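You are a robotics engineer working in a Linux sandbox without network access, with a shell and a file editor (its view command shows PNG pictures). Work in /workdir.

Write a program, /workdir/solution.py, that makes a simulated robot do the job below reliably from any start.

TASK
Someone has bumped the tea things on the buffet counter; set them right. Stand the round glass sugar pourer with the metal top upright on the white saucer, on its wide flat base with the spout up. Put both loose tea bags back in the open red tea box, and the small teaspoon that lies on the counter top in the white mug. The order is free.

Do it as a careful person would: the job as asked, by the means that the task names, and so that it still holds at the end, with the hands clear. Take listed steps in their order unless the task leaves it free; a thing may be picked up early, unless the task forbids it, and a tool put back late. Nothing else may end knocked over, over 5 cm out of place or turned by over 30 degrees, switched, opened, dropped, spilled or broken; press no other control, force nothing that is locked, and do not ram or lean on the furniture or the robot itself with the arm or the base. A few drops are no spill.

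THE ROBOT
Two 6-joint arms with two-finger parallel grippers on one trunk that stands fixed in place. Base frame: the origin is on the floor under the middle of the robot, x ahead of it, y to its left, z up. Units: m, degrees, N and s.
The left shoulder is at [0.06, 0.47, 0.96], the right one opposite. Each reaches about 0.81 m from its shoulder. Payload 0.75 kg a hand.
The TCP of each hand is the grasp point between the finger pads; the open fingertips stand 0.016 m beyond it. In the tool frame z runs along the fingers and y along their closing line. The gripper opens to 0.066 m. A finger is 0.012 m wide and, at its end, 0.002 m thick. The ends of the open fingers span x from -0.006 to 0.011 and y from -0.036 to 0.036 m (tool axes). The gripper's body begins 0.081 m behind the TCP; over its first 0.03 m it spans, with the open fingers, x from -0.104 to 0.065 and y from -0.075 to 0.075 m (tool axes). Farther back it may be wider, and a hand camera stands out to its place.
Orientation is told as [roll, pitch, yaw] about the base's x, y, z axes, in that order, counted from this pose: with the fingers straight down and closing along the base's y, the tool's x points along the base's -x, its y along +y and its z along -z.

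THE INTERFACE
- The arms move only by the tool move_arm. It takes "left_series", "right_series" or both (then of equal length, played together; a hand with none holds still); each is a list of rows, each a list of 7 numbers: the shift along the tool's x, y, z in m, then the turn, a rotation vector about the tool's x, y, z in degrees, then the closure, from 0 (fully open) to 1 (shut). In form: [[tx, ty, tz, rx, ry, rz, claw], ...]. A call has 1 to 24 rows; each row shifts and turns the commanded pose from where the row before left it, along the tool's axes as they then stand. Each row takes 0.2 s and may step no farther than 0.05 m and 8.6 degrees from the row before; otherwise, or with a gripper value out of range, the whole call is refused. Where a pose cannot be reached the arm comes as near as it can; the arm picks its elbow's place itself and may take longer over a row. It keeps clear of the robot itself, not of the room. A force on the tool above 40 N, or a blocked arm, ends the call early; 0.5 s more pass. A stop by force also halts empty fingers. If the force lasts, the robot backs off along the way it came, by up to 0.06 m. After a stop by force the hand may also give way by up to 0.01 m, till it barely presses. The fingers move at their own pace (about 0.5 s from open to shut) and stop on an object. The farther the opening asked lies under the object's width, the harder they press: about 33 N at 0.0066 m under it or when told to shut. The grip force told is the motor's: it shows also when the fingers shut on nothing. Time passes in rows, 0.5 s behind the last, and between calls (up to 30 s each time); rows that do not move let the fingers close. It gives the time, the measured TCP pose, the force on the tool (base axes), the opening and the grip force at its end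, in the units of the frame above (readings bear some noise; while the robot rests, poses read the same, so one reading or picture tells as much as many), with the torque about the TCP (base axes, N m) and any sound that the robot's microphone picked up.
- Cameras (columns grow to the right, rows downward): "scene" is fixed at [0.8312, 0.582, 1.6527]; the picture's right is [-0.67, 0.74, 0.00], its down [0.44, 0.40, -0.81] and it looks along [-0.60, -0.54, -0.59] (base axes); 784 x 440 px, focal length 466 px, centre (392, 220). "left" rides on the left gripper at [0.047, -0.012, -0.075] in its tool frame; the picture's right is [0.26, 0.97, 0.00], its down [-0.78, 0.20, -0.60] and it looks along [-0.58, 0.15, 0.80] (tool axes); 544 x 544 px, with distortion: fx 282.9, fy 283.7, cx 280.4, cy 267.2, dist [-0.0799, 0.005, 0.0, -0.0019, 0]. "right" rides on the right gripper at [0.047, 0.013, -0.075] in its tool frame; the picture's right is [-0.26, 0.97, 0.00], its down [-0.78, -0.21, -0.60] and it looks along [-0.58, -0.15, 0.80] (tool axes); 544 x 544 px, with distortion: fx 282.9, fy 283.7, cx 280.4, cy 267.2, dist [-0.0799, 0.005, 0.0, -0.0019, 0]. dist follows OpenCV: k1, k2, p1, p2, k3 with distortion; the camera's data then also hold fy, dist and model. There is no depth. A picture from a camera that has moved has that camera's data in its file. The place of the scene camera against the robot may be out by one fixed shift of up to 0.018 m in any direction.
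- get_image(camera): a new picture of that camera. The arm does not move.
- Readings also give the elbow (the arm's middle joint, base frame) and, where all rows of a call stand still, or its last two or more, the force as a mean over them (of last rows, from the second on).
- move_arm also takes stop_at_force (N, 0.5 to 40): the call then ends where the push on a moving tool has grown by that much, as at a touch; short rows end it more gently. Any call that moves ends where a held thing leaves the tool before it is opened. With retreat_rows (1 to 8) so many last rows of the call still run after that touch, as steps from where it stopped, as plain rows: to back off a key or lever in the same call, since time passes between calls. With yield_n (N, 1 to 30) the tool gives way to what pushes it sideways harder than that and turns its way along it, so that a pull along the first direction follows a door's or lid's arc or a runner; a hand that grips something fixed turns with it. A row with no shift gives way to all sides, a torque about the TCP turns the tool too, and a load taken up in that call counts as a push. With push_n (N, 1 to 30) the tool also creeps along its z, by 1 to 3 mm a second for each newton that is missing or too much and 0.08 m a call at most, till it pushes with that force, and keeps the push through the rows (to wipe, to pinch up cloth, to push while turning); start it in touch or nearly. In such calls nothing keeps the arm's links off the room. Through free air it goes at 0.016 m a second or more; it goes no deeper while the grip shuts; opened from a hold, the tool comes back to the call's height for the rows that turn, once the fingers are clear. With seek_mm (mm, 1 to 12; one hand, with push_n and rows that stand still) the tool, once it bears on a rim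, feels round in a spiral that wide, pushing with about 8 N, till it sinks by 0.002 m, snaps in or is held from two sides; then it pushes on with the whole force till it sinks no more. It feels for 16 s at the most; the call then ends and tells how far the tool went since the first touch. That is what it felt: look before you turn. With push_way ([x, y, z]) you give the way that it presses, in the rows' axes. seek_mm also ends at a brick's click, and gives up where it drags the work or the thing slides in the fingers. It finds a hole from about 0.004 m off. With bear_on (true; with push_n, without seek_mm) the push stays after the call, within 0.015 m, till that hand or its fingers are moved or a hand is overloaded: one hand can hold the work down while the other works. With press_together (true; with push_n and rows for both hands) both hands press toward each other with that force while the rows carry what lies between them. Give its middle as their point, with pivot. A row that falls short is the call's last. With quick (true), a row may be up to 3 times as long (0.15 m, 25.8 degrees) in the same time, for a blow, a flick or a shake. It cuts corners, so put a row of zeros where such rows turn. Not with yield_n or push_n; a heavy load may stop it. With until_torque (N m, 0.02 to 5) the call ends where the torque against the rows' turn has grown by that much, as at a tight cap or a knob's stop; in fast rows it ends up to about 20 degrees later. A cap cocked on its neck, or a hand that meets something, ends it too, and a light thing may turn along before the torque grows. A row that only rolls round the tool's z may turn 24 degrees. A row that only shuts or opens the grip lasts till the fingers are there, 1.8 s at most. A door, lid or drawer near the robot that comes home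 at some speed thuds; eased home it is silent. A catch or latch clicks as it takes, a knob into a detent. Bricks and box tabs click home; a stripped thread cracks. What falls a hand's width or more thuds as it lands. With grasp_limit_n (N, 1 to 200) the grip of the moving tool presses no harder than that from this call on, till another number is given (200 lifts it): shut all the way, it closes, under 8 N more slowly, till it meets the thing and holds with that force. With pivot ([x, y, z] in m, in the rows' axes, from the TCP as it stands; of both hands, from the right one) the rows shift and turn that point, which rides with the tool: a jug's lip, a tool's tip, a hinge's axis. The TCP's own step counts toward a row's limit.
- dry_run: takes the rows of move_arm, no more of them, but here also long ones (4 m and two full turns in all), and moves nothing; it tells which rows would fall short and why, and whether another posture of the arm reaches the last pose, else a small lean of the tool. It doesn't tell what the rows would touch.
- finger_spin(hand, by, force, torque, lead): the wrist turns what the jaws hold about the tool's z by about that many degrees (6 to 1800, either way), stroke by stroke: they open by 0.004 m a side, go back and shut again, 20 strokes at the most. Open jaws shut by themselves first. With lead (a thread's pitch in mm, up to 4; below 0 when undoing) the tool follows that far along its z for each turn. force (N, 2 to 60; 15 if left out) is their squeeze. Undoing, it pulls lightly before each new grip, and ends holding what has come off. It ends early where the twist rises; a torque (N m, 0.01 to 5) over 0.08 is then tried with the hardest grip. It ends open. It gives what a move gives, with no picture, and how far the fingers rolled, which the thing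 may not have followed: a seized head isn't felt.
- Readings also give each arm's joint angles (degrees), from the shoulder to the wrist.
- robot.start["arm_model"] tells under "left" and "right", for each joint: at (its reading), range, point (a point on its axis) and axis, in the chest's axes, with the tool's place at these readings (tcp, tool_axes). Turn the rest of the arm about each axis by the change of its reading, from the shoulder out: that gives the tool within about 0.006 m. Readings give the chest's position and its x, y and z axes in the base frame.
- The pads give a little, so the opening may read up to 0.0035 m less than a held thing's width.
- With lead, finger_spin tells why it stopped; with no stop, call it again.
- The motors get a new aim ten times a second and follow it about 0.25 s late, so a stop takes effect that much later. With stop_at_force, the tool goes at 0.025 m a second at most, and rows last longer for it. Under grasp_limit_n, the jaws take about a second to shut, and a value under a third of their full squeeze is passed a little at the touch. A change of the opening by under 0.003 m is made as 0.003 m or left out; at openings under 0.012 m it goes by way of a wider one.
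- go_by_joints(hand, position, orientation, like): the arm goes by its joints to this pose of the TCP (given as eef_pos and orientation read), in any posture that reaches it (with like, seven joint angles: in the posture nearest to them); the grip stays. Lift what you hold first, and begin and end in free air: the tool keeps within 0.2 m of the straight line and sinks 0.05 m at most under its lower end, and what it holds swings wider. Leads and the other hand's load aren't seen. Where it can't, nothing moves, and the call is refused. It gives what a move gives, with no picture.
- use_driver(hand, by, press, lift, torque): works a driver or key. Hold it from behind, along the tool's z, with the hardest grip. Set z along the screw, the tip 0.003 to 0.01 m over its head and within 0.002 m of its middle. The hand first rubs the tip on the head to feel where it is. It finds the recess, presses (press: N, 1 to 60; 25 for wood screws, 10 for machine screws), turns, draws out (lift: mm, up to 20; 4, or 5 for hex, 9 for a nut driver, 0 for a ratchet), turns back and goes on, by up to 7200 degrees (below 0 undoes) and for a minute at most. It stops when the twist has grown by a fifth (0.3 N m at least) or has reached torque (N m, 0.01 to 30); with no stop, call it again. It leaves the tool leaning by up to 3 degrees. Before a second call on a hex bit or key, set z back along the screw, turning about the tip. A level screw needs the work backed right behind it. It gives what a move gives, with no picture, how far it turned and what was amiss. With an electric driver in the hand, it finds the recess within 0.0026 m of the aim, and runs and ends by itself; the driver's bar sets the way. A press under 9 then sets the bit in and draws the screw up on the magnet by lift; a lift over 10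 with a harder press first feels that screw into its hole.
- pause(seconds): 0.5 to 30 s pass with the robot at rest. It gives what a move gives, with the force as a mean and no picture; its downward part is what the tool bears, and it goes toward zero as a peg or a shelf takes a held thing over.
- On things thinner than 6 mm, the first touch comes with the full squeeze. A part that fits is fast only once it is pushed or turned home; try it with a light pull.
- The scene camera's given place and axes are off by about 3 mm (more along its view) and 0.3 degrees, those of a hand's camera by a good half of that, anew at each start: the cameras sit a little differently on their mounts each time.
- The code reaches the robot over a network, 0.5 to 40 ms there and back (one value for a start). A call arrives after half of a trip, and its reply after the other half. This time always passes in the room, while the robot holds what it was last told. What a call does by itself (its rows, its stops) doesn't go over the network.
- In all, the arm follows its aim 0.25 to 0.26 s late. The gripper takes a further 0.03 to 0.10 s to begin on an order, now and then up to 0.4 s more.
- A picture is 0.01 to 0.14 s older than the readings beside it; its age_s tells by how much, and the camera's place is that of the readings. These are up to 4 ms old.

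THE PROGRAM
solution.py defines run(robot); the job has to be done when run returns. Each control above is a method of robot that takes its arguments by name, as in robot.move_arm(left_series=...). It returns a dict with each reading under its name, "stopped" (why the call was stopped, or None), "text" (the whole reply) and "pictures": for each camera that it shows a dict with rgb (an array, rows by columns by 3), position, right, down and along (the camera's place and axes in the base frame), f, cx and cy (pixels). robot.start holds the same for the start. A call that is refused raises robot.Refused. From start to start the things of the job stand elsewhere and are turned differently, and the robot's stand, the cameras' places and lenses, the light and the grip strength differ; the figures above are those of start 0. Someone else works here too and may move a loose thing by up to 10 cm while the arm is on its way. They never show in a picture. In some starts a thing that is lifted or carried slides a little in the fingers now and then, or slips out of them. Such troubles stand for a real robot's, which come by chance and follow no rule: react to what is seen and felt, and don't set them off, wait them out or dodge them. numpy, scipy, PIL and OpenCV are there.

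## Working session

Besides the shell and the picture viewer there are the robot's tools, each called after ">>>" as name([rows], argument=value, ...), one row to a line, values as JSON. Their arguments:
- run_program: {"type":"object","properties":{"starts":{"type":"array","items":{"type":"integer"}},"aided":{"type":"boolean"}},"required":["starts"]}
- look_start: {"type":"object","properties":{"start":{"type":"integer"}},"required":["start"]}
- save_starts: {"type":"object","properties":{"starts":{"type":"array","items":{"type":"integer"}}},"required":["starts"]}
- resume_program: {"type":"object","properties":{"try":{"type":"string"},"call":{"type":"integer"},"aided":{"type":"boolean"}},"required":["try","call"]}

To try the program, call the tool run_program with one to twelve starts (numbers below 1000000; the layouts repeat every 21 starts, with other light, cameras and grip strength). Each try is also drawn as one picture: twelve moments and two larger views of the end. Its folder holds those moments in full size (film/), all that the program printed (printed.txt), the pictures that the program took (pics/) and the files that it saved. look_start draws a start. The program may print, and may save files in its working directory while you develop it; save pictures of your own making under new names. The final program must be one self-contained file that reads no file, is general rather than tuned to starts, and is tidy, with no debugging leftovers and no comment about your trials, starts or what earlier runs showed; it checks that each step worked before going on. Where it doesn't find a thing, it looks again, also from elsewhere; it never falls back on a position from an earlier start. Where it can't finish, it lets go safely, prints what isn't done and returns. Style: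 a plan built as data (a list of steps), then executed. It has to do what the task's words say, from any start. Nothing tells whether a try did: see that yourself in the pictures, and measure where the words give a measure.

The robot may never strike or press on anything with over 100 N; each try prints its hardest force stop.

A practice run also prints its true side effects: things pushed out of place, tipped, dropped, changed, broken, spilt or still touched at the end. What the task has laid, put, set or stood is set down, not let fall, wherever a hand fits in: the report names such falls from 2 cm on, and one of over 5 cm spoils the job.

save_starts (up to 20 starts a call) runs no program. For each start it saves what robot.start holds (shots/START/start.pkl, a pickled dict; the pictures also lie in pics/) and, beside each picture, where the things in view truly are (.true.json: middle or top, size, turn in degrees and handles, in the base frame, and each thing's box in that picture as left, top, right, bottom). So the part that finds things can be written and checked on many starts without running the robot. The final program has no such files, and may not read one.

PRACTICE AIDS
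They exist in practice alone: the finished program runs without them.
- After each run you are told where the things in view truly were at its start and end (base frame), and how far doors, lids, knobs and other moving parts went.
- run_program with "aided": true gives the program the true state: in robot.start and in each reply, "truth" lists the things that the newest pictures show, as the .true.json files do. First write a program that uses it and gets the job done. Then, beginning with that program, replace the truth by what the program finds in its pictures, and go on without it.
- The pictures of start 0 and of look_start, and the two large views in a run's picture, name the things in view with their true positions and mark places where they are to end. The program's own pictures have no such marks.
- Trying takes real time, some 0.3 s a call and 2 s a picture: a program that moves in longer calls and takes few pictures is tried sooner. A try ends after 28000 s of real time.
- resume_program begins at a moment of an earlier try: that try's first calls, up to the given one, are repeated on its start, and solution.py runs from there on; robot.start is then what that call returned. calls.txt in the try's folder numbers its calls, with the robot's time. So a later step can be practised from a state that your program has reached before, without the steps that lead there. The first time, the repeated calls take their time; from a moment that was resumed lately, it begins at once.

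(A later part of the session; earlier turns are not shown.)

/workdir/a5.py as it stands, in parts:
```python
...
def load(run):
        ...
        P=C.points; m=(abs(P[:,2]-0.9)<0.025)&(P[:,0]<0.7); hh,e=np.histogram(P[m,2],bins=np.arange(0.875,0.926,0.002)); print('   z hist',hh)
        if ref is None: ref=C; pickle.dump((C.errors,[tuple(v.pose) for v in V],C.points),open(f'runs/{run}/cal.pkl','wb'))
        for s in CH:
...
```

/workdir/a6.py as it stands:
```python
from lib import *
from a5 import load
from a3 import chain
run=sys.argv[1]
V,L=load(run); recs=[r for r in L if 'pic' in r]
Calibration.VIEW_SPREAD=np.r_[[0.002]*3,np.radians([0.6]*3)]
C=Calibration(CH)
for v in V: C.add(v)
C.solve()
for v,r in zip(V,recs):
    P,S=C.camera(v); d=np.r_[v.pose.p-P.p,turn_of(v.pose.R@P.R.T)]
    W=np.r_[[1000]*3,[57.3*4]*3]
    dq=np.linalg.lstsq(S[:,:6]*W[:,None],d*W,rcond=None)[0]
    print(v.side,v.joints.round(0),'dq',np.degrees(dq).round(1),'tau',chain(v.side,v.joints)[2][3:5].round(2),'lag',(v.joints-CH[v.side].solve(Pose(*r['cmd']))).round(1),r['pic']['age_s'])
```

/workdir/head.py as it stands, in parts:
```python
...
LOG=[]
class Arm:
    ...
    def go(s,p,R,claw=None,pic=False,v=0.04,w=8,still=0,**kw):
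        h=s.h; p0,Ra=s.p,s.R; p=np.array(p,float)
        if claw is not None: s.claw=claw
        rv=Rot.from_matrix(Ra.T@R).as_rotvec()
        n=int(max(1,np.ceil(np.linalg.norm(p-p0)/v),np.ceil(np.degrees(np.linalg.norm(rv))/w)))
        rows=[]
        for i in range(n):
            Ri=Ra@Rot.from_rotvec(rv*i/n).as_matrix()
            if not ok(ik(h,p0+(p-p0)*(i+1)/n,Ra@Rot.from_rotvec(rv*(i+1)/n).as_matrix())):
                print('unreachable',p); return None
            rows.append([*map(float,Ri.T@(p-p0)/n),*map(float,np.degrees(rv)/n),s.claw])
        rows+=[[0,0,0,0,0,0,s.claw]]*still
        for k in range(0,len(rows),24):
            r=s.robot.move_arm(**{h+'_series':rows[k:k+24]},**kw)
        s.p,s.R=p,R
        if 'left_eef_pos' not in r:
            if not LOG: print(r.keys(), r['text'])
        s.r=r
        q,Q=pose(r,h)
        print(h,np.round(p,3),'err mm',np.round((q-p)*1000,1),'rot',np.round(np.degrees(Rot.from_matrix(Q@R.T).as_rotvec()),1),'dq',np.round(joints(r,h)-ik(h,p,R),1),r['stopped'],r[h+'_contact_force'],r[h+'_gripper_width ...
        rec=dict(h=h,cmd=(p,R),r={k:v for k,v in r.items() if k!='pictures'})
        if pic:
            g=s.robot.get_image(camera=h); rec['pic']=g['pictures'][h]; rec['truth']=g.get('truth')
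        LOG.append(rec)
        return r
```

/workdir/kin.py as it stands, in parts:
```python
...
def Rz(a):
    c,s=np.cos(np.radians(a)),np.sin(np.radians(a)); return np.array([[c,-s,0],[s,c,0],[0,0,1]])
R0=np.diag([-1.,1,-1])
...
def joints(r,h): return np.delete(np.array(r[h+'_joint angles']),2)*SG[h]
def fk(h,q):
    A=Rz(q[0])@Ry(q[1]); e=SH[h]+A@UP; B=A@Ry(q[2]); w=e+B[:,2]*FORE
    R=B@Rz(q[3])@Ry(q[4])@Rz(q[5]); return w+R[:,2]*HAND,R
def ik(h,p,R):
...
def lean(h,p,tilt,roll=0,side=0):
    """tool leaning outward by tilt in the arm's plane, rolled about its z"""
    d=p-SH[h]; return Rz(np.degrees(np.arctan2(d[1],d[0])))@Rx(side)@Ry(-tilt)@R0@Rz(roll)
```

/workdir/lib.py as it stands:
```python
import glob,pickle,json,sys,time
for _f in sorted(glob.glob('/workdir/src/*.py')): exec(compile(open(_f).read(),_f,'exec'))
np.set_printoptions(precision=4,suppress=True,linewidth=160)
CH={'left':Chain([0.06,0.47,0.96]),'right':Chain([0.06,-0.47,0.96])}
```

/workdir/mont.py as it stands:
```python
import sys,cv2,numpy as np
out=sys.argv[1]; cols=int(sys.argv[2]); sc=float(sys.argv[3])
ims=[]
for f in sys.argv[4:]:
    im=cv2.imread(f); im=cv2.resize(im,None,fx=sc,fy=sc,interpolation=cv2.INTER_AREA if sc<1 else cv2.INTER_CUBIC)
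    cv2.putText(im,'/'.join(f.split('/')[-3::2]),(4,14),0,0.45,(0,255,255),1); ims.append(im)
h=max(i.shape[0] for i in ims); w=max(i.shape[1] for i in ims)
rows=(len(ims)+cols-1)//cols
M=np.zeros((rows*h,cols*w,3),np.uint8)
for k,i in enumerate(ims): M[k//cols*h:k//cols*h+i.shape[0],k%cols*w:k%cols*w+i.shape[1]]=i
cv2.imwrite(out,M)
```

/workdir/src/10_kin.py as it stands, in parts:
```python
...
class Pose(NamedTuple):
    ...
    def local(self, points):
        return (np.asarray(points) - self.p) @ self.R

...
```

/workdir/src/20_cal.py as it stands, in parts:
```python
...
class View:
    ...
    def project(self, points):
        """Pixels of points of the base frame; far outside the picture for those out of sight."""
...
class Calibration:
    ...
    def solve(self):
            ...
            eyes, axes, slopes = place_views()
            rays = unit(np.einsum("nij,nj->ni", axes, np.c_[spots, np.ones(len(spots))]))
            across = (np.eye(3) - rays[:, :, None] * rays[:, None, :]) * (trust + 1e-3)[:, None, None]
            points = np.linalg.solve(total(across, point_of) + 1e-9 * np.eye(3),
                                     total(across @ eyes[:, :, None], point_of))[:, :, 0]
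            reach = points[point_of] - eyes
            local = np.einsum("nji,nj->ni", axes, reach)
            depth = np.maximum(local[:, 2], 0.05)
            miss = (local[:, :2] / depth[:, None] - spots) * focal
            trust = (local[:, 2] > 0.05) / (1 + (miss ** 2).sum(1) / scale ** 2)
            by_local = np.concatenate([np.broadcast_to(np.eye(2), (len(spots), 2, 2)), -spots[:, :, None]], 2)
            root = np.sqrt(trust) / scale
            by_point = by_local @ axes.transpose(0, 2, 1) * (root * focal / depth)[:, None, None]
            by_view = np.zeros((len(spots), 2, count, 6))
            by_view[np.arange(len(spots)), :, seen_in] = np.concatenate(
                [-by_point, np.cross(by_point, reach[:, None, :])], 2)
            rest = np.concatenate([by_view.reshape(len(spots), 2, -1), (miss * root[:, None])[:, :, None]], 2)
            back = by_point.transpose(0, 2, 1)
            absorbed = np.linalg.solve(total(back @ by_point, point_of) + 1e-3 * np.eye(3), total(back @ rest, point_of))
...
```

```bash
cd /workdir; python3 - <<'E'
s=open('src/20_cal.py').read()
s=s.replace("""            miss = (local[:, :2] / depth[:, None] - spots) * focal
""","""            expected = local[:, :2] / depth[:, None]
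            miss = (expected - spots) * focal
""").replace("-spots[:, :, None]], 2)","-expected[:, :, None]], 2)")
open('src/20_cal.py','w').write(s)
E
python3 a6.py 004_start6 | head -32 | cut -c1-150 | awk 'NR%2'; python3 a5.py 004_start0 004_start7 004_start6 | grep -v "^\[" 
```

```text
right [35.  8. 74. -3. 88. 40.] dq [-0.2 -0.2  0.2  0.   0.1 -0.2] tau [0.03 0.12] lag [ 0.1 -0.6  1.8 -0.3 -0.4 -0.1] 0.101
right [ 35.  18.  52.  15. 105.  -3.] dq [ 0.3 -0.5  0.8 -0.4 -0.8 -0.5] tau [-0.14  0.06] lag [ 0.4 -0.3  1.  -0.9 -0.4 -0.3] 0.124
right [ 49.   5.  83. -15.  78.   1.] dq [ 0.  -0.6  0.9 -0.  -0.7  0.3] tau [0.16 0.15] lag [ 0.6 -0.6  1.7 -0.8 -0.8  0.7] 0.099
right [ 48.  18.  63. -14.  72. -33.] dq [-0.2  0.3 -0.7  0.4  0.7  0. ] tau [0.15 0.27] lag [ 0.1  0.1 -0.4 -0.3  0.5  0.5] 0.117
right [ 44. -28. 107.  -2.  68. -41.] dq [ 0.  -0.1  0.  -0.1  0.4  0.1] tau [0.02 0.34] lag [ 0.7  1.  -0.2 -1.3  0.2  0.8] 0.107
right [ 57.  13.  57. -11. 113.  40.] dq [ 0.  -0.3  0.5  0.3 -0.7  0.1] tau [ 0.1  -0.03] lag [ 0.1 -0.2  1.  -0.2 -0.5  0.3] 0.121
right [ 40.  27.  42.   4. 101.  44.] dq [ 0.1  0.8 -1.2 -0.1  0.6 -0.3] tau [-0.04  0.11] lag [ 0.4  2.2 -0.5 -0.7  0.3 -0.4] 0.112
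right [45. 27. 44. -2. 98. 19.] dq [ 0.1  0.3 -0.6 -0.1  0.6 -0.6] tau [0.02 0.12] lag [ 0.4 -0.8  2.  -0.7 -0.5 -0.4] 0.115
left [-68.  34.  42.  14.  78.  33.] dq [ 0.1 -0.4  0.4 -0.2  0.3 -0.5] tau [-0.14  0.27] lag [ 0.1 -0.9  2.6  0.6 -0.9 -0.3] 0.113
left [-63.  22.  48.  -2.  91. -41.] dq [-0.1  0.3 -0.5 -0.2  0.2 -0.1] tau [0.02 0.2 ] lag [-0.1  2.6  0.1  0.4  0.3 -0.1] 0.1
left [-59.  38.  32. -10.  86. -58.] dq [-0.   0.5 -1.   0.1  0.4 -0.1] tau [0.1  0.25] lag [-0.2  3.4 -1.8  0.6  1.2  0.3] 0.109
left [-67.  34.  38.   9.  93.  27.] dq [ 0.  -0.7  1.2  0.1 -0.8  0.6] tau [-0.09  0.16] lag [-0.3 -0.3  1.1  0.7 -0.5  0.5] 0.123
left [-61.  26.  48.   4.  78.  -5.] dq [ 0.2  0.1 -0.1 -0.2 -0.   0.5] tau [-0.04  0.29] lag [ 0.1  1.5 -0.8  0.3  0.3  0.3] 0.097
left [-64.  30.  43.  -1.  75.  30.] dq [ 0.1  0.4 -0.7 -0.1  0.3 -0.3] tau [0.01 0.34] lag [-0.1  0.1  0.5  0.7  0.  -0.4] 0.102
left [-62.  32.  46.  16.  74. -28.] dq [ 0.2  0.2 -0.5 -0.9  0.1  0. ] tau [-0.16  0.29] lag [-0.   3.1 -1.7  0.1  1.1 -0. ] 0.122
left [-58.  35.  32. -13. 102. -43.] dq [ 0.   0.3 -0.5  0.1 -0.5 -0.1] tau [0.13 0.12] lag [-0.   2.   0.2  0.9 -0.5  0.2] 0.119
004_start0 {'left': 6357, 'right': 7117} t 21.3 4.3
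   z hist [ 0  1  0  0  0  1  1  2  1  7  1  8  7  5 11 17 38 47 17  8  5  8 10 13 11]
   left [-1.66  0.1  -0.48  3.66  1.12  2.15] [-1.8 -1.   2.4] [-0.05 -0.06  0.03] tcp diff [0. 0. 0.]
   right [ 0.07 -0.24 -0.25 -1.1   2.49  1.55] [1.3 1.3 1. ] [-0.05 -0.12 -0.01] tcp diff [0. 0. 0.]
004_start0 {'left': 1272, 'right': 1278} t 2.9 0.3
   z hist [0 0 0 0 0 0 0 0 0 0 0 1 2 0 1 1 2 3 1 0 1 2 2 7 4]
   left [-1.55  0.16 -0.23  3.47  1.02  2.18] [-0.6 -0.1  1.1] [-0.07 -0.13  0.01] tcp diff [ 0.2  0.2 -1.9]
   right [ 0.07 -0.32  0.02 -0.88  2.43  1.51] [0.5 1.6 1.6] [-0.1  -0.17 -0.01] tcp diff [-0.8  0.1 -0.8]
004_start0 {'left': 1488, 'right': 1684} t 2.5 0.3
   z hist [ 0  0  0  0  0  0  0  0  0  0  2  1  0  0  2  1  1 10  7  4  6  1  1  3  2]
   left [-1.47 -0.04 -0.53  3.7   1.25  2.36] [-1.7 -0.4  1.1] [-0.01 -0.08  0.02] tcp diff [1.2 1.4 1.3]
   right [-0.   -0.21 -0.5  -1.03  2.33  1.52] [1.  1.  1.3] [-0.03 -0.06 -0.  ] tcp diff [1.  0.5 1.2]
004_start0 {'left': 591, 'right': 964} t 1.4 0.1
   z hist [ 0  0  0  0  0  0  0  1  0  0  0  0  0  2  0  0  1  0  7 11  3  2  6  1  1]
   left [-1.32 -0.11 -0.45  3.8   1.01  2.25] [-1.3 -1.4  1. ] [0.09 0.01 0.03] tcp diff [2.8 1.8 1.7]
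   right [ 0.34 -0.69 -0.28 -1.32  2.64  1.36] [ 0.5  1.  -1.3] [-0.09 -0.13 -0.01] tcp diff [-2.2 -0.2  4. ]
004_start7 {'left': 4317, 'right': 8874} t 15.8 4.1
   z hist [ 0  1  0  0  0  1  1  2  0  1  3  5  4  4  8 17 22 38 92 35 12  6 10  7 13]
   left [ 2.06 -0.55  0.15 -5.31 -0.36 -0.91] [ 0.  -0.  -3.3] [ 0.01 -0.12 -0.  ] tcp diff [0. 0. 0.]
   right [ 0.09 -0.02 -0.19 -0.03 -1.2   2.3 ] [-2.4  1.8  2. ] [-0.07 -0.24 -0.02] tcp diff [0. 0. 0.]
004_start7 {'left': 627, 'right': 1856} t 1.8 0.3
   z hist [ 0  1  0  0  1  0  0  2  1  0  0  0  0  0  0  4  2 18 15  5  2  1  0  1  2]
   left [ 1.72 -0.46  0.26 -5.04 -0.35 -0.93] [-0.  -0.7 -1.8] [-0.03 -0.14  0.01] tcp diff [-1.  -0.9 -1.1]
   right [ 0.12 -0.21 -0.05  0.21 -1.24  2.58] [-2.4  1.6 -0.1] [-0.09 -0.17 -0.02] tcp diff [-1.3 -0.1  1. ]
004_start7 {'left': 906, 'right': 1815} t 1.9 0.3
   z hist [ 0  0  0  0  0  0  0  0  0  0  0  0  0  0  0  3  5 16 26  2  2  1  4  2  2]
   left [ 2.   -0.71  0.16 -5.28 -0.19 -1.1 ] [-0.1  0.7 -1.5] [ 0.05 -0.12 -0.01] tcp diff [-0.9  0.5  1. ]
   right [ 0.14 -0.   -0.14  0.03 -1.21  2.29] [-2.5  1.9  1.7] [-0.05 -0.21 -0.02] tcp diff [-0.7  0.3 -0.5]
004_start7 {'left': 340, 'right': 1214} t 1.4 0.1
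   z hist [0 0 0 0 0 0 0 0 0 0 0 0 0 0 1 0 0 1 4 2 2 1 0 0 3]
   left [-0.   -0.05 -0.3  -5.19 -0.33 -0.92] [ 0.2 -0.5 -1. ] [-0.01 -0.09  0.  ] tcp diff [ -8.2 -10.8  -1. ]
   right [-0.   -0.4   0.01  0.14 -1.28  2.51] [-1.5  1.9  0.4] [-0.14 -0.21 -0.02] tcp diff [-0.1 -1.   2.5]
004_start6 {'left': 7499, 'right': 6104} t 20.6 4.3
   z hist [ 0  1  0  0  0  1  0  0  1  0  2  0  5  7  5 16 15 33 42  9 13  8  4  9 13]
   left [-0.71 -0.22 -0.74  0.45 -1.7  -6.36] [ 2.2 -2.6 -2.2] [0.31 0.01 0.  ] tcp diff [0. 0. 0.]
   right [ 2.24  0.36 -1.05 -6.88  0.63 -2.76] [ 1.   0.8 -2.3] [-0.06 -0.17 -0.02] tcp diff [0. 0. 0.]
004_start6 {'left': 1264, 'right': 1116} t 2.2 0.3
   z hist [0 0 0 0 0 0 0 0 0 1 0 0 0 0 1 1 3 3 1 0 0 1 1 6 1]
   left [-0.09 -0.27 -1.01  0.73  0.39 -5.63] [ 4.3 -3.6 -5.5] [ 0.29 -0.27  0.01] tcp diff [ 4.8  9.1 -0.7]
   right [ 1.78 -0.73  0.26 -5.   -1.17 -2.69] [-1.8  0.4  0.2] [ 0.64  0.18 -0.02] tcp diff [-1.9  2.4  0.8]
004_start6 {'left': 1468, 'right': 1057} t 2.4 0.3
   z hist [ 0  0  0  0  0  0  0  0  0  0  0  0  0  0  0  0  0  1  3 14  0  1  4  1  0]
   left [-0.7  -1.19 -0.39  0.   -1.15 -5.67] [ 1.1 -1.8  1.2] [ 0.09 -0.12 -0.  ] tcp diff [-2.8  3.6  6.5]
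   right [ 2.13  0.25 -2.   -7.06  2.2  -3.26] [ 1.2  0.8 -3.2] [-0.11 -0.58 -0.02] tcp diff [-1.8 -3.3  5.4]
004_start6 {'left': 1247, 'right': 867} t 1.4 0.2
   z hist [0 0 0 0 0 0 0 0 0 0 0 0 0 0 1 0 1 2 5 7 1 3 0 1 0]
   left [-1.13  0.13 -1.71 -0.09 -2.26 -6.56] [ 1.6 -2.4 -2.1] [0.12 0.09 0.  ] tcp diff [-4.3 -6.4  3.4]
   right [ 2.34  0.45 -1.61 -7.7   1.87 -2.94] [ 3.5  1.3 -2.6] [-0.16 -0.45 -0.02] tcp diff [-0.8 -3.3  2.3]
```

```bash
cd /workdir
cat > a7.py <<'E'
from lib import *
from a5 import load
def ortho(v,z,x0=0.15,x1=0.9,y0=-0.5,y1=0.6,res=0.0012):
    X,Y=np.meshgrid(np.arange(x1,x0,-res),np.arange(y1,y0,-res),indexing='ij')
    uv=v.project(np.stack([X,Y,np.full_like(X,z)],-1)).astype(np.float32)
    return cv2.remap(v.rgb,uv,None,cv2.INTER_LINEAR),cv2.remap(v.free.astype(np.uint8),uv,None,cv2.INTER_NEAREST)>0
run=sys.argv[1]
V,L=load(run); err,poses,P=pickle.load(open(f'runs/{run}/cal.pkl','rb'))
for v,p in zip(V,poses): v.pose=Pose(*p)
A=[]
for v in V:
    im,m=ortho(v,0.9); im=im.astype(np.float32); im[~m]=np.nan; A.append(im)
M=np.nan_to_num(np.nanmedian(A,0)).astype(np.uint8)[:,:,::-1].copy()
for p in P:
    if p[2]>0.93:
        c=(0,0,255) if p[2]>1.2 else (0,255,255) if p[2]>1.03 else (0,255,0) if p[2]>0.985 else (255,0,0)
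        cv2.circle(M,(int((0.6-p[1])/0.0012),int((0.9-p[0])/0.0012)),1,c,-1)
for x in np.arange(0.2,0.9,0.1): cv2.putText(M,'%.1f'%x,(0,int((0.9-x)/0.0012)),0,0.4,(255,255,255))
for y in np.arange(-0.4,0.6,0.1): cv2.putText(M,'|%.1f'%y,(int((0.6-y)/0.0012),615),0,0.4,(255,255,255))
cv2.imwrite('pics/m1.png',M)
h=P[(P[:,2]>1.03)&(P[:,0]<0.9)&(abs(P[:,1])<0.6)]; print(h[np.argsort(h[:,0])][:25].round(3))
E
python3 a7.py 004_start0 2>/dev/null
```

```text
[[0.234 0.461 1.235]
 [0.246 0.458 1.243]
 [0.267 0.431 1.226]
 [0.272 0.417 1.219]
 [0.291 0.443 1.139]
 [0.294 0.449 1.159]
 [0.298 0.516 1.208]
 [0.318 0.408 1.25 ]
 [0.318 0.408 1.25 ]
 [0.329 0.457 1.249]
 [0.333 0.461 1.265]
 [0.349 0.479 1.268]
 [0.351 0.464 1.285]
 [0.388 0.456 1.274]
 [0.751 0.362 1.24 ]
 [0.779 0.379 1.215]
 [0.865 0.39  1.205]
 [0.887 0.353 1.223]]
```

View /workdir/pics/m1.png

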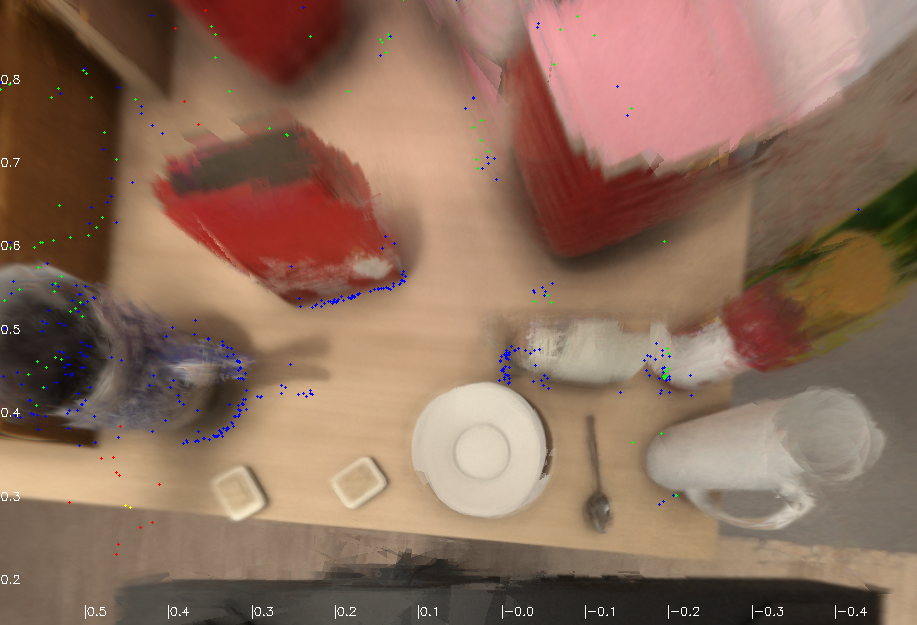

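```bash
cd /workdir; sed -i "s/^        print(h,np.round(p,3)/        if 0: print(h,np.round(p,3)/" head.py; cat > exp.py <<'E'
def run(robot):
    st=robot.start; OUT={}
    h='right'; a=Arm(robot,h); home=(a.p,a.R)
    for name,p,t in (('a',[0.36,-0.2,1.12],10),('b',[0.48,-0.02,1.1],35)):
        p=np.array(p); R=lean(h,p,t); r=a.go(p,R); q0=ik(h,p,R); D=[joints(r,h)-q0]
        for k in range(4): D.append(joints(robot.pause(seconds=0.5),h)-q0)
        OUT['settle'+name]=D; D=[]
        for d in list(np.arange(0.4,3.3,0.4))+list(np.arange(2.8,-3.3,-0.4))+list(np.arange(-2.8,0.1,0.4)):
            q=q0+d*np.array([0.5,1,-1,1,1,1]); r=a.go(*fk(h,q)); D.append((d,joints(r,h)-q,r[h+'_contact_force']))
        OUT['band'+name]=D
    for h in('right','left'):
        if h=='left': a.go(*home); a=Arm(robot,h)
        p=np.array([0.33,0.02,1.06]) if h=='right' else np.array([0.36,0.1,1.06]); R=lean(h,p,5,0)
        a.go(p+[0,0,0.08],R); a.go(p,R)
        for c in (0,0.25,0.5,0.75,1): a.go(p,R,claw=c,still=3,pic=True)
        a.go(p+[0,0,0.08],R,claw=0)
    p=np.array([0.36,0.1,1.14]); 
    r=robot.go_by_joints(hand='left',position=[0.36,0.1,1.14],orientation=[0,0,-50],like=a.r['left_joint angles']); print(r['left_eef_pos'],r['left_orientation'],r['time']-a.r['time'])
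    a.p,a.R=p,Rz(-50)@R0
    r=a.go([0.37,0.24,1.1],a.R); r=a.go([0.32,0.235,1.0],a.R); r=a.go([0.32,0.235,0.95],a.R,claw=1); D=[]
    for z in np.arange(0.945,0.88,-0.005):
        r=a.go([0.32,0.235,z],a.R); D.append((z,r['left_eef_pos'],r['left_contact_force'],r['stopped']))
    OUT['touch']=D
    r=a.go([0.32,0.235,0.95],a.R)
    r=a.go([0.32,0.235,0.89],a.R,v=0.005,stop_at_force=5); print(r['text'][:400])
    r=robot.move_arm(left_series=[[0,0,-0.03,0,0,0,1]]); print(r['left_eef_pos'],r['left_orientation'])
    pickle.dump((OUT,LOG),open('log.pkl','wb'))
E
cat kin.py head.py exp.py > solution.py
```

```text
(no output)
```

>>> run_program(starts=[0])

```text
start 0: the program crashed; ended at 74 s after 89 calls; force stops 0; side effects: none; picture: runs/005_start0/film.png
truly, at the start (base frame, m): sugar pourer middle [0.464, -0.062, 0.931], turned 169.0 degrees; saucer middle [0.36, 0.022, 0.91], turned -93.0 degrees; tea bag middle [0.324, 0.167, 0.905], turned 35.0 degrees; tea box middle [0.577, 0.189, 0.939], turned 104.0 degrees; tea bag middle [0.311, 0.308, 0.905], turned -61.0 degrees; teaspoon middle [0.337, -0.109, 0.907], turned -177.0 degrees; mug middle [0.338, -0.206, 0.947], turned -179.0 degrees; walnut half middle [0.422, 0.511, 0.975], turned -88.0 degrees; walnut half middle [0.413, 0.514, 0.962], turned -170.0 degrees; prune middle [0.407, 0.404, 0.957], turned -153.0 degrees; walnut half middle [0.411, 0.563, 0.965], turned -108.0 degrees; walnut half middle [0.41, 0.582, 0.974], turned -179.0 degrees; walnut half middle [0.416, 0.524, 0.949], turned 116.0 degrees; prune middle [0.39, 0.382, 0.948], turned -114.0 degrees; walnut half middle [0.437, 0.555, 0.969], turned 123.0 degrees; walnut half middle [0.435, 0.536,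 0.96], turned -51.0 degrees
truly, at the end (base frame, m): sugar pourer middle [0.464, -0.062, 0.931], turned 169.0 degrees; saucer middle [0.36, 0.022, 0.91], turned -93.0 degrees; tea bag middle [0.324, 0.167, 0.905], turned 35.0 degrees; tea box middle [0.577, 0.189, 0.939], turned 104.0 degrees; tea bag middle [0.311, 0.308, 0.905], turned -61.0 degrees; teaspoon middle [0.337, -0.109, 0.907], turned -177.0 degrees; mug middle [0.338, -0.206, 0.947], turned -179.0 degrees; prune spoon middle [0.441, 0.316, 0.962], turned -86.0 degrees; prune middle [0.422, 0.335, 0.929], turned 6.0 degrees; prune middle [0.461, 0.339, 0.93], turned 25.0 degrees; handled bowl middle [0.436, 0.33, 0.937], turned -92.0 degrees; prune middle [0.394, 0.362, 0.932], turned -55.0 degrees; prune middle [0.42, 0.351, 0.919], turned -23.0 degrees; prune middle [0.39, 0.382, 0.948], turned -114.0 degrees; prune middle [0.45, 0.348, 0.918], turned 48.0 degrees; lid middle [0.469, -0.209, 0.999], turned -95.0 degrees
unreachable [0.33 0.02 1.14]
unreachable [0.33 0.02 1.06]
unreachable [0.33 0.02 1.06]
unreachable [0.33 0.02 1.06]
unreachable [0.33 0.02 1.06]
unreachable [0.33 0.02 1.06]
unreachable [0.33 0.02 1.06]
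unreachable [0.33 0.02 1.14]
Traceback (most recent call last):
  File "solution.py", line 81, in run
    r=robot.go_by_joints(hand='left',position=[0.36,0.1,1.14],orientation=[0,0,-50],like=a.r['left_joint angles']); print(r['left_eef_pos'],r['left_orientation'],r['time']-a.r['time'])
Refused: it found no way there; nothing moved
```

```bash
cd /workdir; python3 - <<'E'
s=open('exp.py').read()
s=s.replace("def run(robot):\n    st=robot.start; OUT={}","OUT={}\ndef run(robot):\n    try: main(robot)\n    finally: pickle.dump((OUT,LOG),open('log.pkl','wb'))\ndef main(robot):\n    st=robot.start")
s=s.replace("np.array([0.33,0.02,1.06]) if h=='right' else np.array([0.36,0.1,1.06]); R=lean(h,p,5,0)","np.array([0.35,0.0,1.04]) if h=='right' else np.array([0.35,0.04,1.04]); R=lean(h,p,20,0)")
s=s.replace("[0.36,0.1,1.14]","[0.33,0.15,1.12]").replace("[0.37,0.24,1.1]","[0.33,0.24,1.1]")
open('exp.py','w').write(s)
E
cat kin.py head.py exp.py > solution.py
```

```text
(no output)
```

>>> run_program(starts=[0], aided=true)

```text
start 0: the program ran to its end; ended at 101 s after 121 calls; force stops 1, the hardest at 45 N; side effects: none; picture: runs/006_start0/film.png
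truly, at the start (base frame, m): sugar pourer middle [0.464, -0.062, 0.931], turned 169.0 degrees; saucer middle [0.36, 0.022, 0.91], turned -93.0 degrees; tea bag middle [0.324, 0.167, 0.905], turned 35.0 degrees; tea box middle [0.577, 0.189, 0.939], turned 104.0 degrees; tea bag middle [0.311, 0.308, 0.905], turned -61.0 degrees; teaspoon middle [0.337, -0.109, 0.907], turned -177.0 degrees; mug middle [0.338, -0.206, 0.947], turned -179.0 degrees; walnut half middle [0.422, 0.511, 0.975], turned -88.0 degrees; walnut half middle [0.413, 0.514, 0.962], turned -170.0 degrees; prune middle [0.407, 0.404, 0.957], turned -153.0 degrees; walnut half middle [0.411, 0.563, 0.965], turned -108.0 degrees; walnut half middle [0.41, 0.582, 0.974], turned -179.0 degrees; walnut half middle [0.416, 0.524, 0.949], turned 116.0 degrees; prune middle [0.39, 0.382, 0.948], turned -114.0 degrees; walnut half middle [0.437, 0.555, 0.969], turned 123.0 degrees; walnut half middle [0.435, 0.536, 0.96], turned -51.0 degrees
truly, at the end (base frame, m): sugar pourer middle [0.464, -0.062, 0.931], turned 169.0 degrees; saucer middle [0.36, 0.022, 0.91], turned -93.0 degrees; tea bag middle [0.324, 0.167, 0.905], turned 35.0 degrees; tea box middle [0.577, 0.189, 0.939], turned 104.0 degrees; tea bag middle [0.311, 0.308, 0.905], turned -61.0 degrees; teaspoon middle [0.337, -0.109, 0.907], turned -177.0 degrees; mug middle [0.338, -0.206, 0.947], turned -179.0 degrees; prune middle [0.422, 0.335, 0.929], turned 6.0 degrees; prune middle [0.394, 0.362, 0.932], turned -55.0 degrees; prune spoon middle [0.441, 0.316, 0.962], turned -86.0 degrees; prune middle [0.42, 0.351, 0.919], turned -23.0 degrees; prune middle [0.39, 0.382, 0.948], turned -114.0 degrees; handled bowl middle [0.436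, 0.33, 0.937], turned -92.0 degrees; prune middle [0.409, 0.378, 0.918], turned -96.0 degrees; prune middle [0.461, 0.339, 0.93], turned 25.0 degrees; prune middle [0.399, 0.392, 0.929], turned -111.0 degrees
[0.3339, 0.143, 1.1042] [0.2, 1.5, -50.2] 1.1000000000000085
time: 100.5
left_eef_pos: [0.3217, 0.238, 0.9557]
left_orientation: [0.3, -0.5, -49.7]
left_contact_force: [3.2, -1.5, 0.7]
left_ft_torque: [-0.09, -0.21, -0.06]
left_gripper_width: 0.0
left_finger_force: 0.0
left_joint angles: [41.7, 1.3, 0.0, 108.8, -0.3, 69.5, -7.9]
left_elbow: [0.109, 0.4261, 1.2591]
right_eef_pos: [0.3036, -0.47, 1.1542]
right_orientation: [0.2, 1.4, 0.3]
right_contact_force:
[0.3191, 0.2392, 0.9749] [0.2, 0.3, -49.7]
```

```bash
cd /workdir; python3 - <<'E'
import pickle,glob,numpy as np
np.set_printoptions(precision=2,suppress=True,linewidth=160)
d=sorted(glob.glob('runs/*'))[-1]; print(d)
O,L=pickle.load(open(d+'/log.pkl','rb'))
for n in 'ab':
    print(np.array(O['settle'+n]))
    for x,l,f in O['band'+n]: print('%.1f'%x,l,f)
for t in O['touch']: print(round(t[0],3),*t[1:])
E
```

```text
runs/006_start0
[[ 0.01 -0.47  1.14 -0.4   0.13  0.3 ]
 [ 0.11 -0.27  0.94 -0.4   0.03  0.3 ]
 [ 0.11 -0.27  0.94 -0.4   0.03  0.3 ]
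 [ 0.11 -0.27  0.94 -0.4   0.03  0.3 ]
 [ 0.11 -0.27  0.94 -0.4   0.03  0.3 ]]
0.4 [ 0.21  0.03  0.34 -0.5   0.13  0.2 ] [-12.1, -11.5, -11.3]
0.8 [ 0.11  0.03  0.24 -0.5   0.03 -0.1 ] [-11.1, -12.3, -11.4]
1.2 [ 0.21 -0.17  0.54 -0.7  -0.17 -0.  ] [-11.6, -12.2, -12.5]
1.6 [ 0.11 -0.17  0.54 -0.7  -0.17 -0.  ] [-11.5, -11.6, -12.8]
2.0 [ 0.11 -0.37  0.64 -0.7  -0.17 -0.1 ] [-11.4, -12.6, -11.1]
2.4 [ 0.11 -0.07  0.34 -0.8   0.13 -0.1 ] [-11.4, -11.9, -11.9]
2.8 [ 0.21 -0.17  0.44 -0.7   0.03 -0.1 ] [-12.1, -11.7, -11.2]
3.2 [ 0.21 -0.27  0.64 -0.7  -0.07 -0.1 ] [-11.3, -12.5, -11.2]
2.8 [ 0.41  0.23  0.14 -0.2   0.53  0.3 ] [-8.5, -6.5, -5.1]
2.4 [ 0.41  0.63 -0.26 -0.2   0.53  0.4 ] [-2.8, -0.4, -0.4]
2.0 [ 0.51  1.03 -0.56 -0.3   0.53  0.1 ] [8.9, 8.1, 9.1]
1.6 [ 0.41  1.43 -0.26 -0.3   0.33 -0.  ] [11.5, 12.6, 9.6]
1.2 [ 0.31  1.83 -0.66 -0.3   0.63 -0.  ] [12.2, 12.9, 8.9]
0.8 [ 0.41  1.93 -0.46 -0.3   0.63  0.2 ] [12.9, 14.3, 9.4]
0.4 [ 0.31  1.63 -0.16 -0.2   0.23  0.1 ] [15.0, 14.4, 9.3]
0.0 [ 0.41  1.83 -0.26 -0.1   0.43  0.2 ] [13.7, 13.0, 10.8]
-0.4 [ 0.31  1.83 -0.46 -0.3   0.53  0.1 ] [11.7, 11.0, 7.2]
-0.8 [ 0.41  2.03 -0.56 -0.4   0.63  0.3 ] [14.2, 12.2, 9.6]
-1.2 [ 0.61  1.93 -0.66 -0.4   0.73  0.2 ] [14.3, 13.8, 10.5]
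-1.6 [ 0.51  1.93 -0.96 -0.3   0.83  0.3 ] [14.1, 13.5, 10.6]
-2.0 [ 0.51  1.93 -0.86 -0.2   0.73  0.3 ] [12.5, 13.0, 9.5]
-2.4 [ 0.51  1.93 -0.76 -0.2   0.83  0.4 ] [14.8, 13.1, 9.4]
-2.8 [ 0.51  1.93 -0.76 -0.3   0.73  0.5 ] [13.2, 12.6, 10.3]
-3.2 [ 0.41  1.73 -0.56 -0.1   0.53  0.1 ] [13.0, 12.0, 9.6]
-2.8 [ 0.21  1.33 -0.16 -0.5   0.13 -0.  ] [11.4, 9.2, 6.6]
-2.4 [ 0.01  0.93  0.24 -0.6  -0.07 -0.2 ] [0.1, -1.3, -6.5]
-2.0 [ 0.11  0.53  0.64 -0.6  -0.37 -0.2 ] [-4.5, -5.7, -9.7]
-1.6 [ 0.11  0.13  0.54 -0.7  -0.07 -0.3 ] [-9.0, -9.5, -10.5]
-1.2 [ 0.11 -0.17  0.44 -0.6   0.13  0.1 ] [-11.0, -11.1, -12.7]
-0.8 [ 0.01 -0.17  0.44 -0.7   0.03 -0.  ] [-13.1, -11.3, -11.9]
-0.4 [ 0.21 -0.27  0.54 -0.8  -0.07 -0.  ] [-11.9, -12.7, -11.6]
-0.0 [ 0.21 -0.27  0.44 -0.8   0.03  0.1 ] [-11.8, -10.5, -12.5]
[[-0.17 -1.32  2.91 -0.4  -0.29  0.  ]
 [-0.17 -1.22  2.71 -0.4  -0.49  0.  ]
 [-0.17 -1.22  2.71 -0.4  -0.49  0.  ]
 [-0.17 -1.22  2.71 -0.4  -0.49  0.  ]
 [-0.17 -1.22  2.71 -0.4  -0.49  0.  ]]
0.4 [-0.17 -0.62  1.71 -0.5  -0.39 -0.5 ] [-20.4, -22.6, -13.6]
0.8 [-0.17 -0.22  1.01 -0.4   0.01 -0.4 ] [-19.8, -22.3, -13.7]
1.2 [ 0.03  0.18  0.31 -0.8   0.41 -0.2 ] [-9.1, -12.6, -4.4]
1.6 [ 0.03 -0.12  0.61 -0.7  -0.29 -0.1 ] [5.3, 5.4, 8.5]
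2.0 [ 0.13  0.08  0.41 -0.9   0.31  0.  ] [-16.7, -18.5, -10.7]
2.4 [ 0.03  0.08  0.31 -0.8   0.51 -0.4 ] [-19.6, -23.2, -14.0]
2.8 [ 0.03 -0.02  0.41 -0.8  -0.09 -0.1 ] [5.5, 4.7, 7.8]
3.2 [-0.07  0.08  0.41 -0.6   0.21  0.  ] [-20.4, -24.1, -13.8]
2.8 [ 0.23  0.58 -0.09 -0.4   0.51 -0.1 ] [-5.7, -7.3, -4.2]
2.4 [ 0.33  1.08 -0.29 -0.5   0.41  0.2 ] [11.3, 13.0, 9.9]
2.0 [ 0.43  1.38 -0.59 -0.5   0.91  0.2 ] [2.9, 3.4, 2.1]
1.6 [ 0.43  1.88 -0.79 -0.4   0.81  0.1 ] [13.4, 16.2, 8.4]
1.2 [ 0.43  2.28 -1.09 -0.4   1.11  0.1 ] [18.8, 21.0, 11.1]
0.8 [ 0.43  2.68 -0.99 -0.3   1.01  0.  ] [18.6, 22.5, 10.6]
0.4 [ 0.43  2.88 -0.79 -0.4   0.81 -0.1 ] [23.6, 26.3, 11.2]
0.0 [ 0.33  3.18 -1.09 -0.2   1.21  0.2 ] [10.5, 11.2, 1.4]
-0.4 [ 0.33  2.68 -0.59 -0.1   0.61 -0.1 ] [23.8, 26.3, 11.8]
-0.8 [ 0.33  2.78 -0.69 -0.1   0.81 -0.1 ] [24.4, 25.7, 11.4]
-1.2 [ 0.33  2.98 -1.09 -0.4   1.11  0.2 ] [22.7, 24.9, 10.4]
-1.6 [ 0.43  2.68 -0.59 -0.3   0.71  0.1 ] [22.9, 26.0, 11.7]
-2.0 [ 0.33  3.08 -0.89 -0.2   1.11  0.  ] [13.1, 13.6, 2.9]
-2.4 [ 0.33  2.48 -0.29 -0.1   0.51  0.1 ] [23.3, 24.4, 12.2]
-2.8 [ 0.23  2.48 -0.29  0.1   0.61 -0.1 ] [22.2, 24.4, 11.8]
-3.2 [ 0.33  2.68 -0.49 -0.3   0.71 -0.3 ] [17.1, 19.6, 6.3]
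-2.8 [ 0.13  2.28  0.01 -0.7   0.31 -0.1 ] [2.2, 2.7, -4.7]
-2.4 [ 0.03  1.88  0.01 -0.6   0.51 -0.1 ] [-1.5, -2.3, -4.8]
-2.0 [ 0.03  1.48  0.31 -0.6   0.11 -0.1 ] [-7.0, -8.5, -9.9]
-1.6 [ 0.03  1.08  0.31 -0.6   0.11 -0.1 ] [1.1, 1.4, -1.0]
-1.2 [ 0.13  0.58  0.31 -0.9   0.31 -0.1 ] [-15.8, -17.3, -12.4]
-0.8 [ 0.03  0.38 -0.29 -0.8   0.71 -0.1 ] [-19.9, -22.5, -13.2]
-0.4 [ 0.13  0.08  0.01 -0.7   0.21  0.1 ] [-12.7, -14.5, -6.8]
-0.0 [ 0.03 -0.02  0.21 -0.7   0.21 -0.1 ] [-5.7, -7.1, -1.0]
0.945 [0.3206, 0.2365, 0.9449] [1.6, -1.0, 6.0] None
0.94 [0.3208, 0.236, 0.9398] [0.8, -1.1, 6.4] None
0.935 [0.3212, 0.2358, 0.9341] [1.5, -1.7, 6.4] None
0.93 [0.3207, 0.2362, 0.9295] [1.4, -0.7, 5.7] None
0.925 [0.3213, 0.2357, 0.9242] [3.0, -0.2, 6.4] None
0.92 [0.3205, 0.2364, 0.9193] [2.1, 0.2, 7.4] None
0.915 [0.3212, 0.236, 0.9156] [2.1, -1.5, 12.6] None
0.91 [0.3213, 0.2361, 0.9155] [2.5, -0.2, 22.9] None
0.905 [0.3214, 0.2362, 0.9153] [0.6, 2.2, 32.2] None
0.9 [0.3227, 0.2372, 0.916] [0.9, 0.4, 1.1] stopped in row 1 (left hand): the force on the tool passed its limit at 45 N (the readings are from after the stop); the commanded pose is now the measured one
0.895 [0.3234, 0.2366, 0.9158] [2.8, -1.0, 11.1] None
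0.89 [0.3235, 0.2368, 0.9157] [2.6, -1.1, 20.5] None
0.885 [0.3237, 0.2368, 0.9156] [-1.3, 3.7, 29.8] None
```

```bash
cd /workdir
python3 mont.py pics/m1.png 3 1 $(ls runs/006_start0/pics/*_right.png | sed -n '2p;4p;6p') $(ls runs/006_start0/pics/*_left.png | sed -n '2p;4p;6p'); python3 - <<'E'
import pickle
O,L=pickle.load(open('runs/006_start0/log.pkl','rb'))
print([(r['h'],r['r'][r['h']+'_gripper_width']) for r in L if 'pic' in r])
E
```

```text
[('right', 0.066), ('right', 0.0499), ('right', 0.0331), ('right', 0.017), ('right', 0.0), ('left', 0.066), ('left', 0.0499), ('left', 0.0331), ('left', 0.017), ('left', 0.0)]
```

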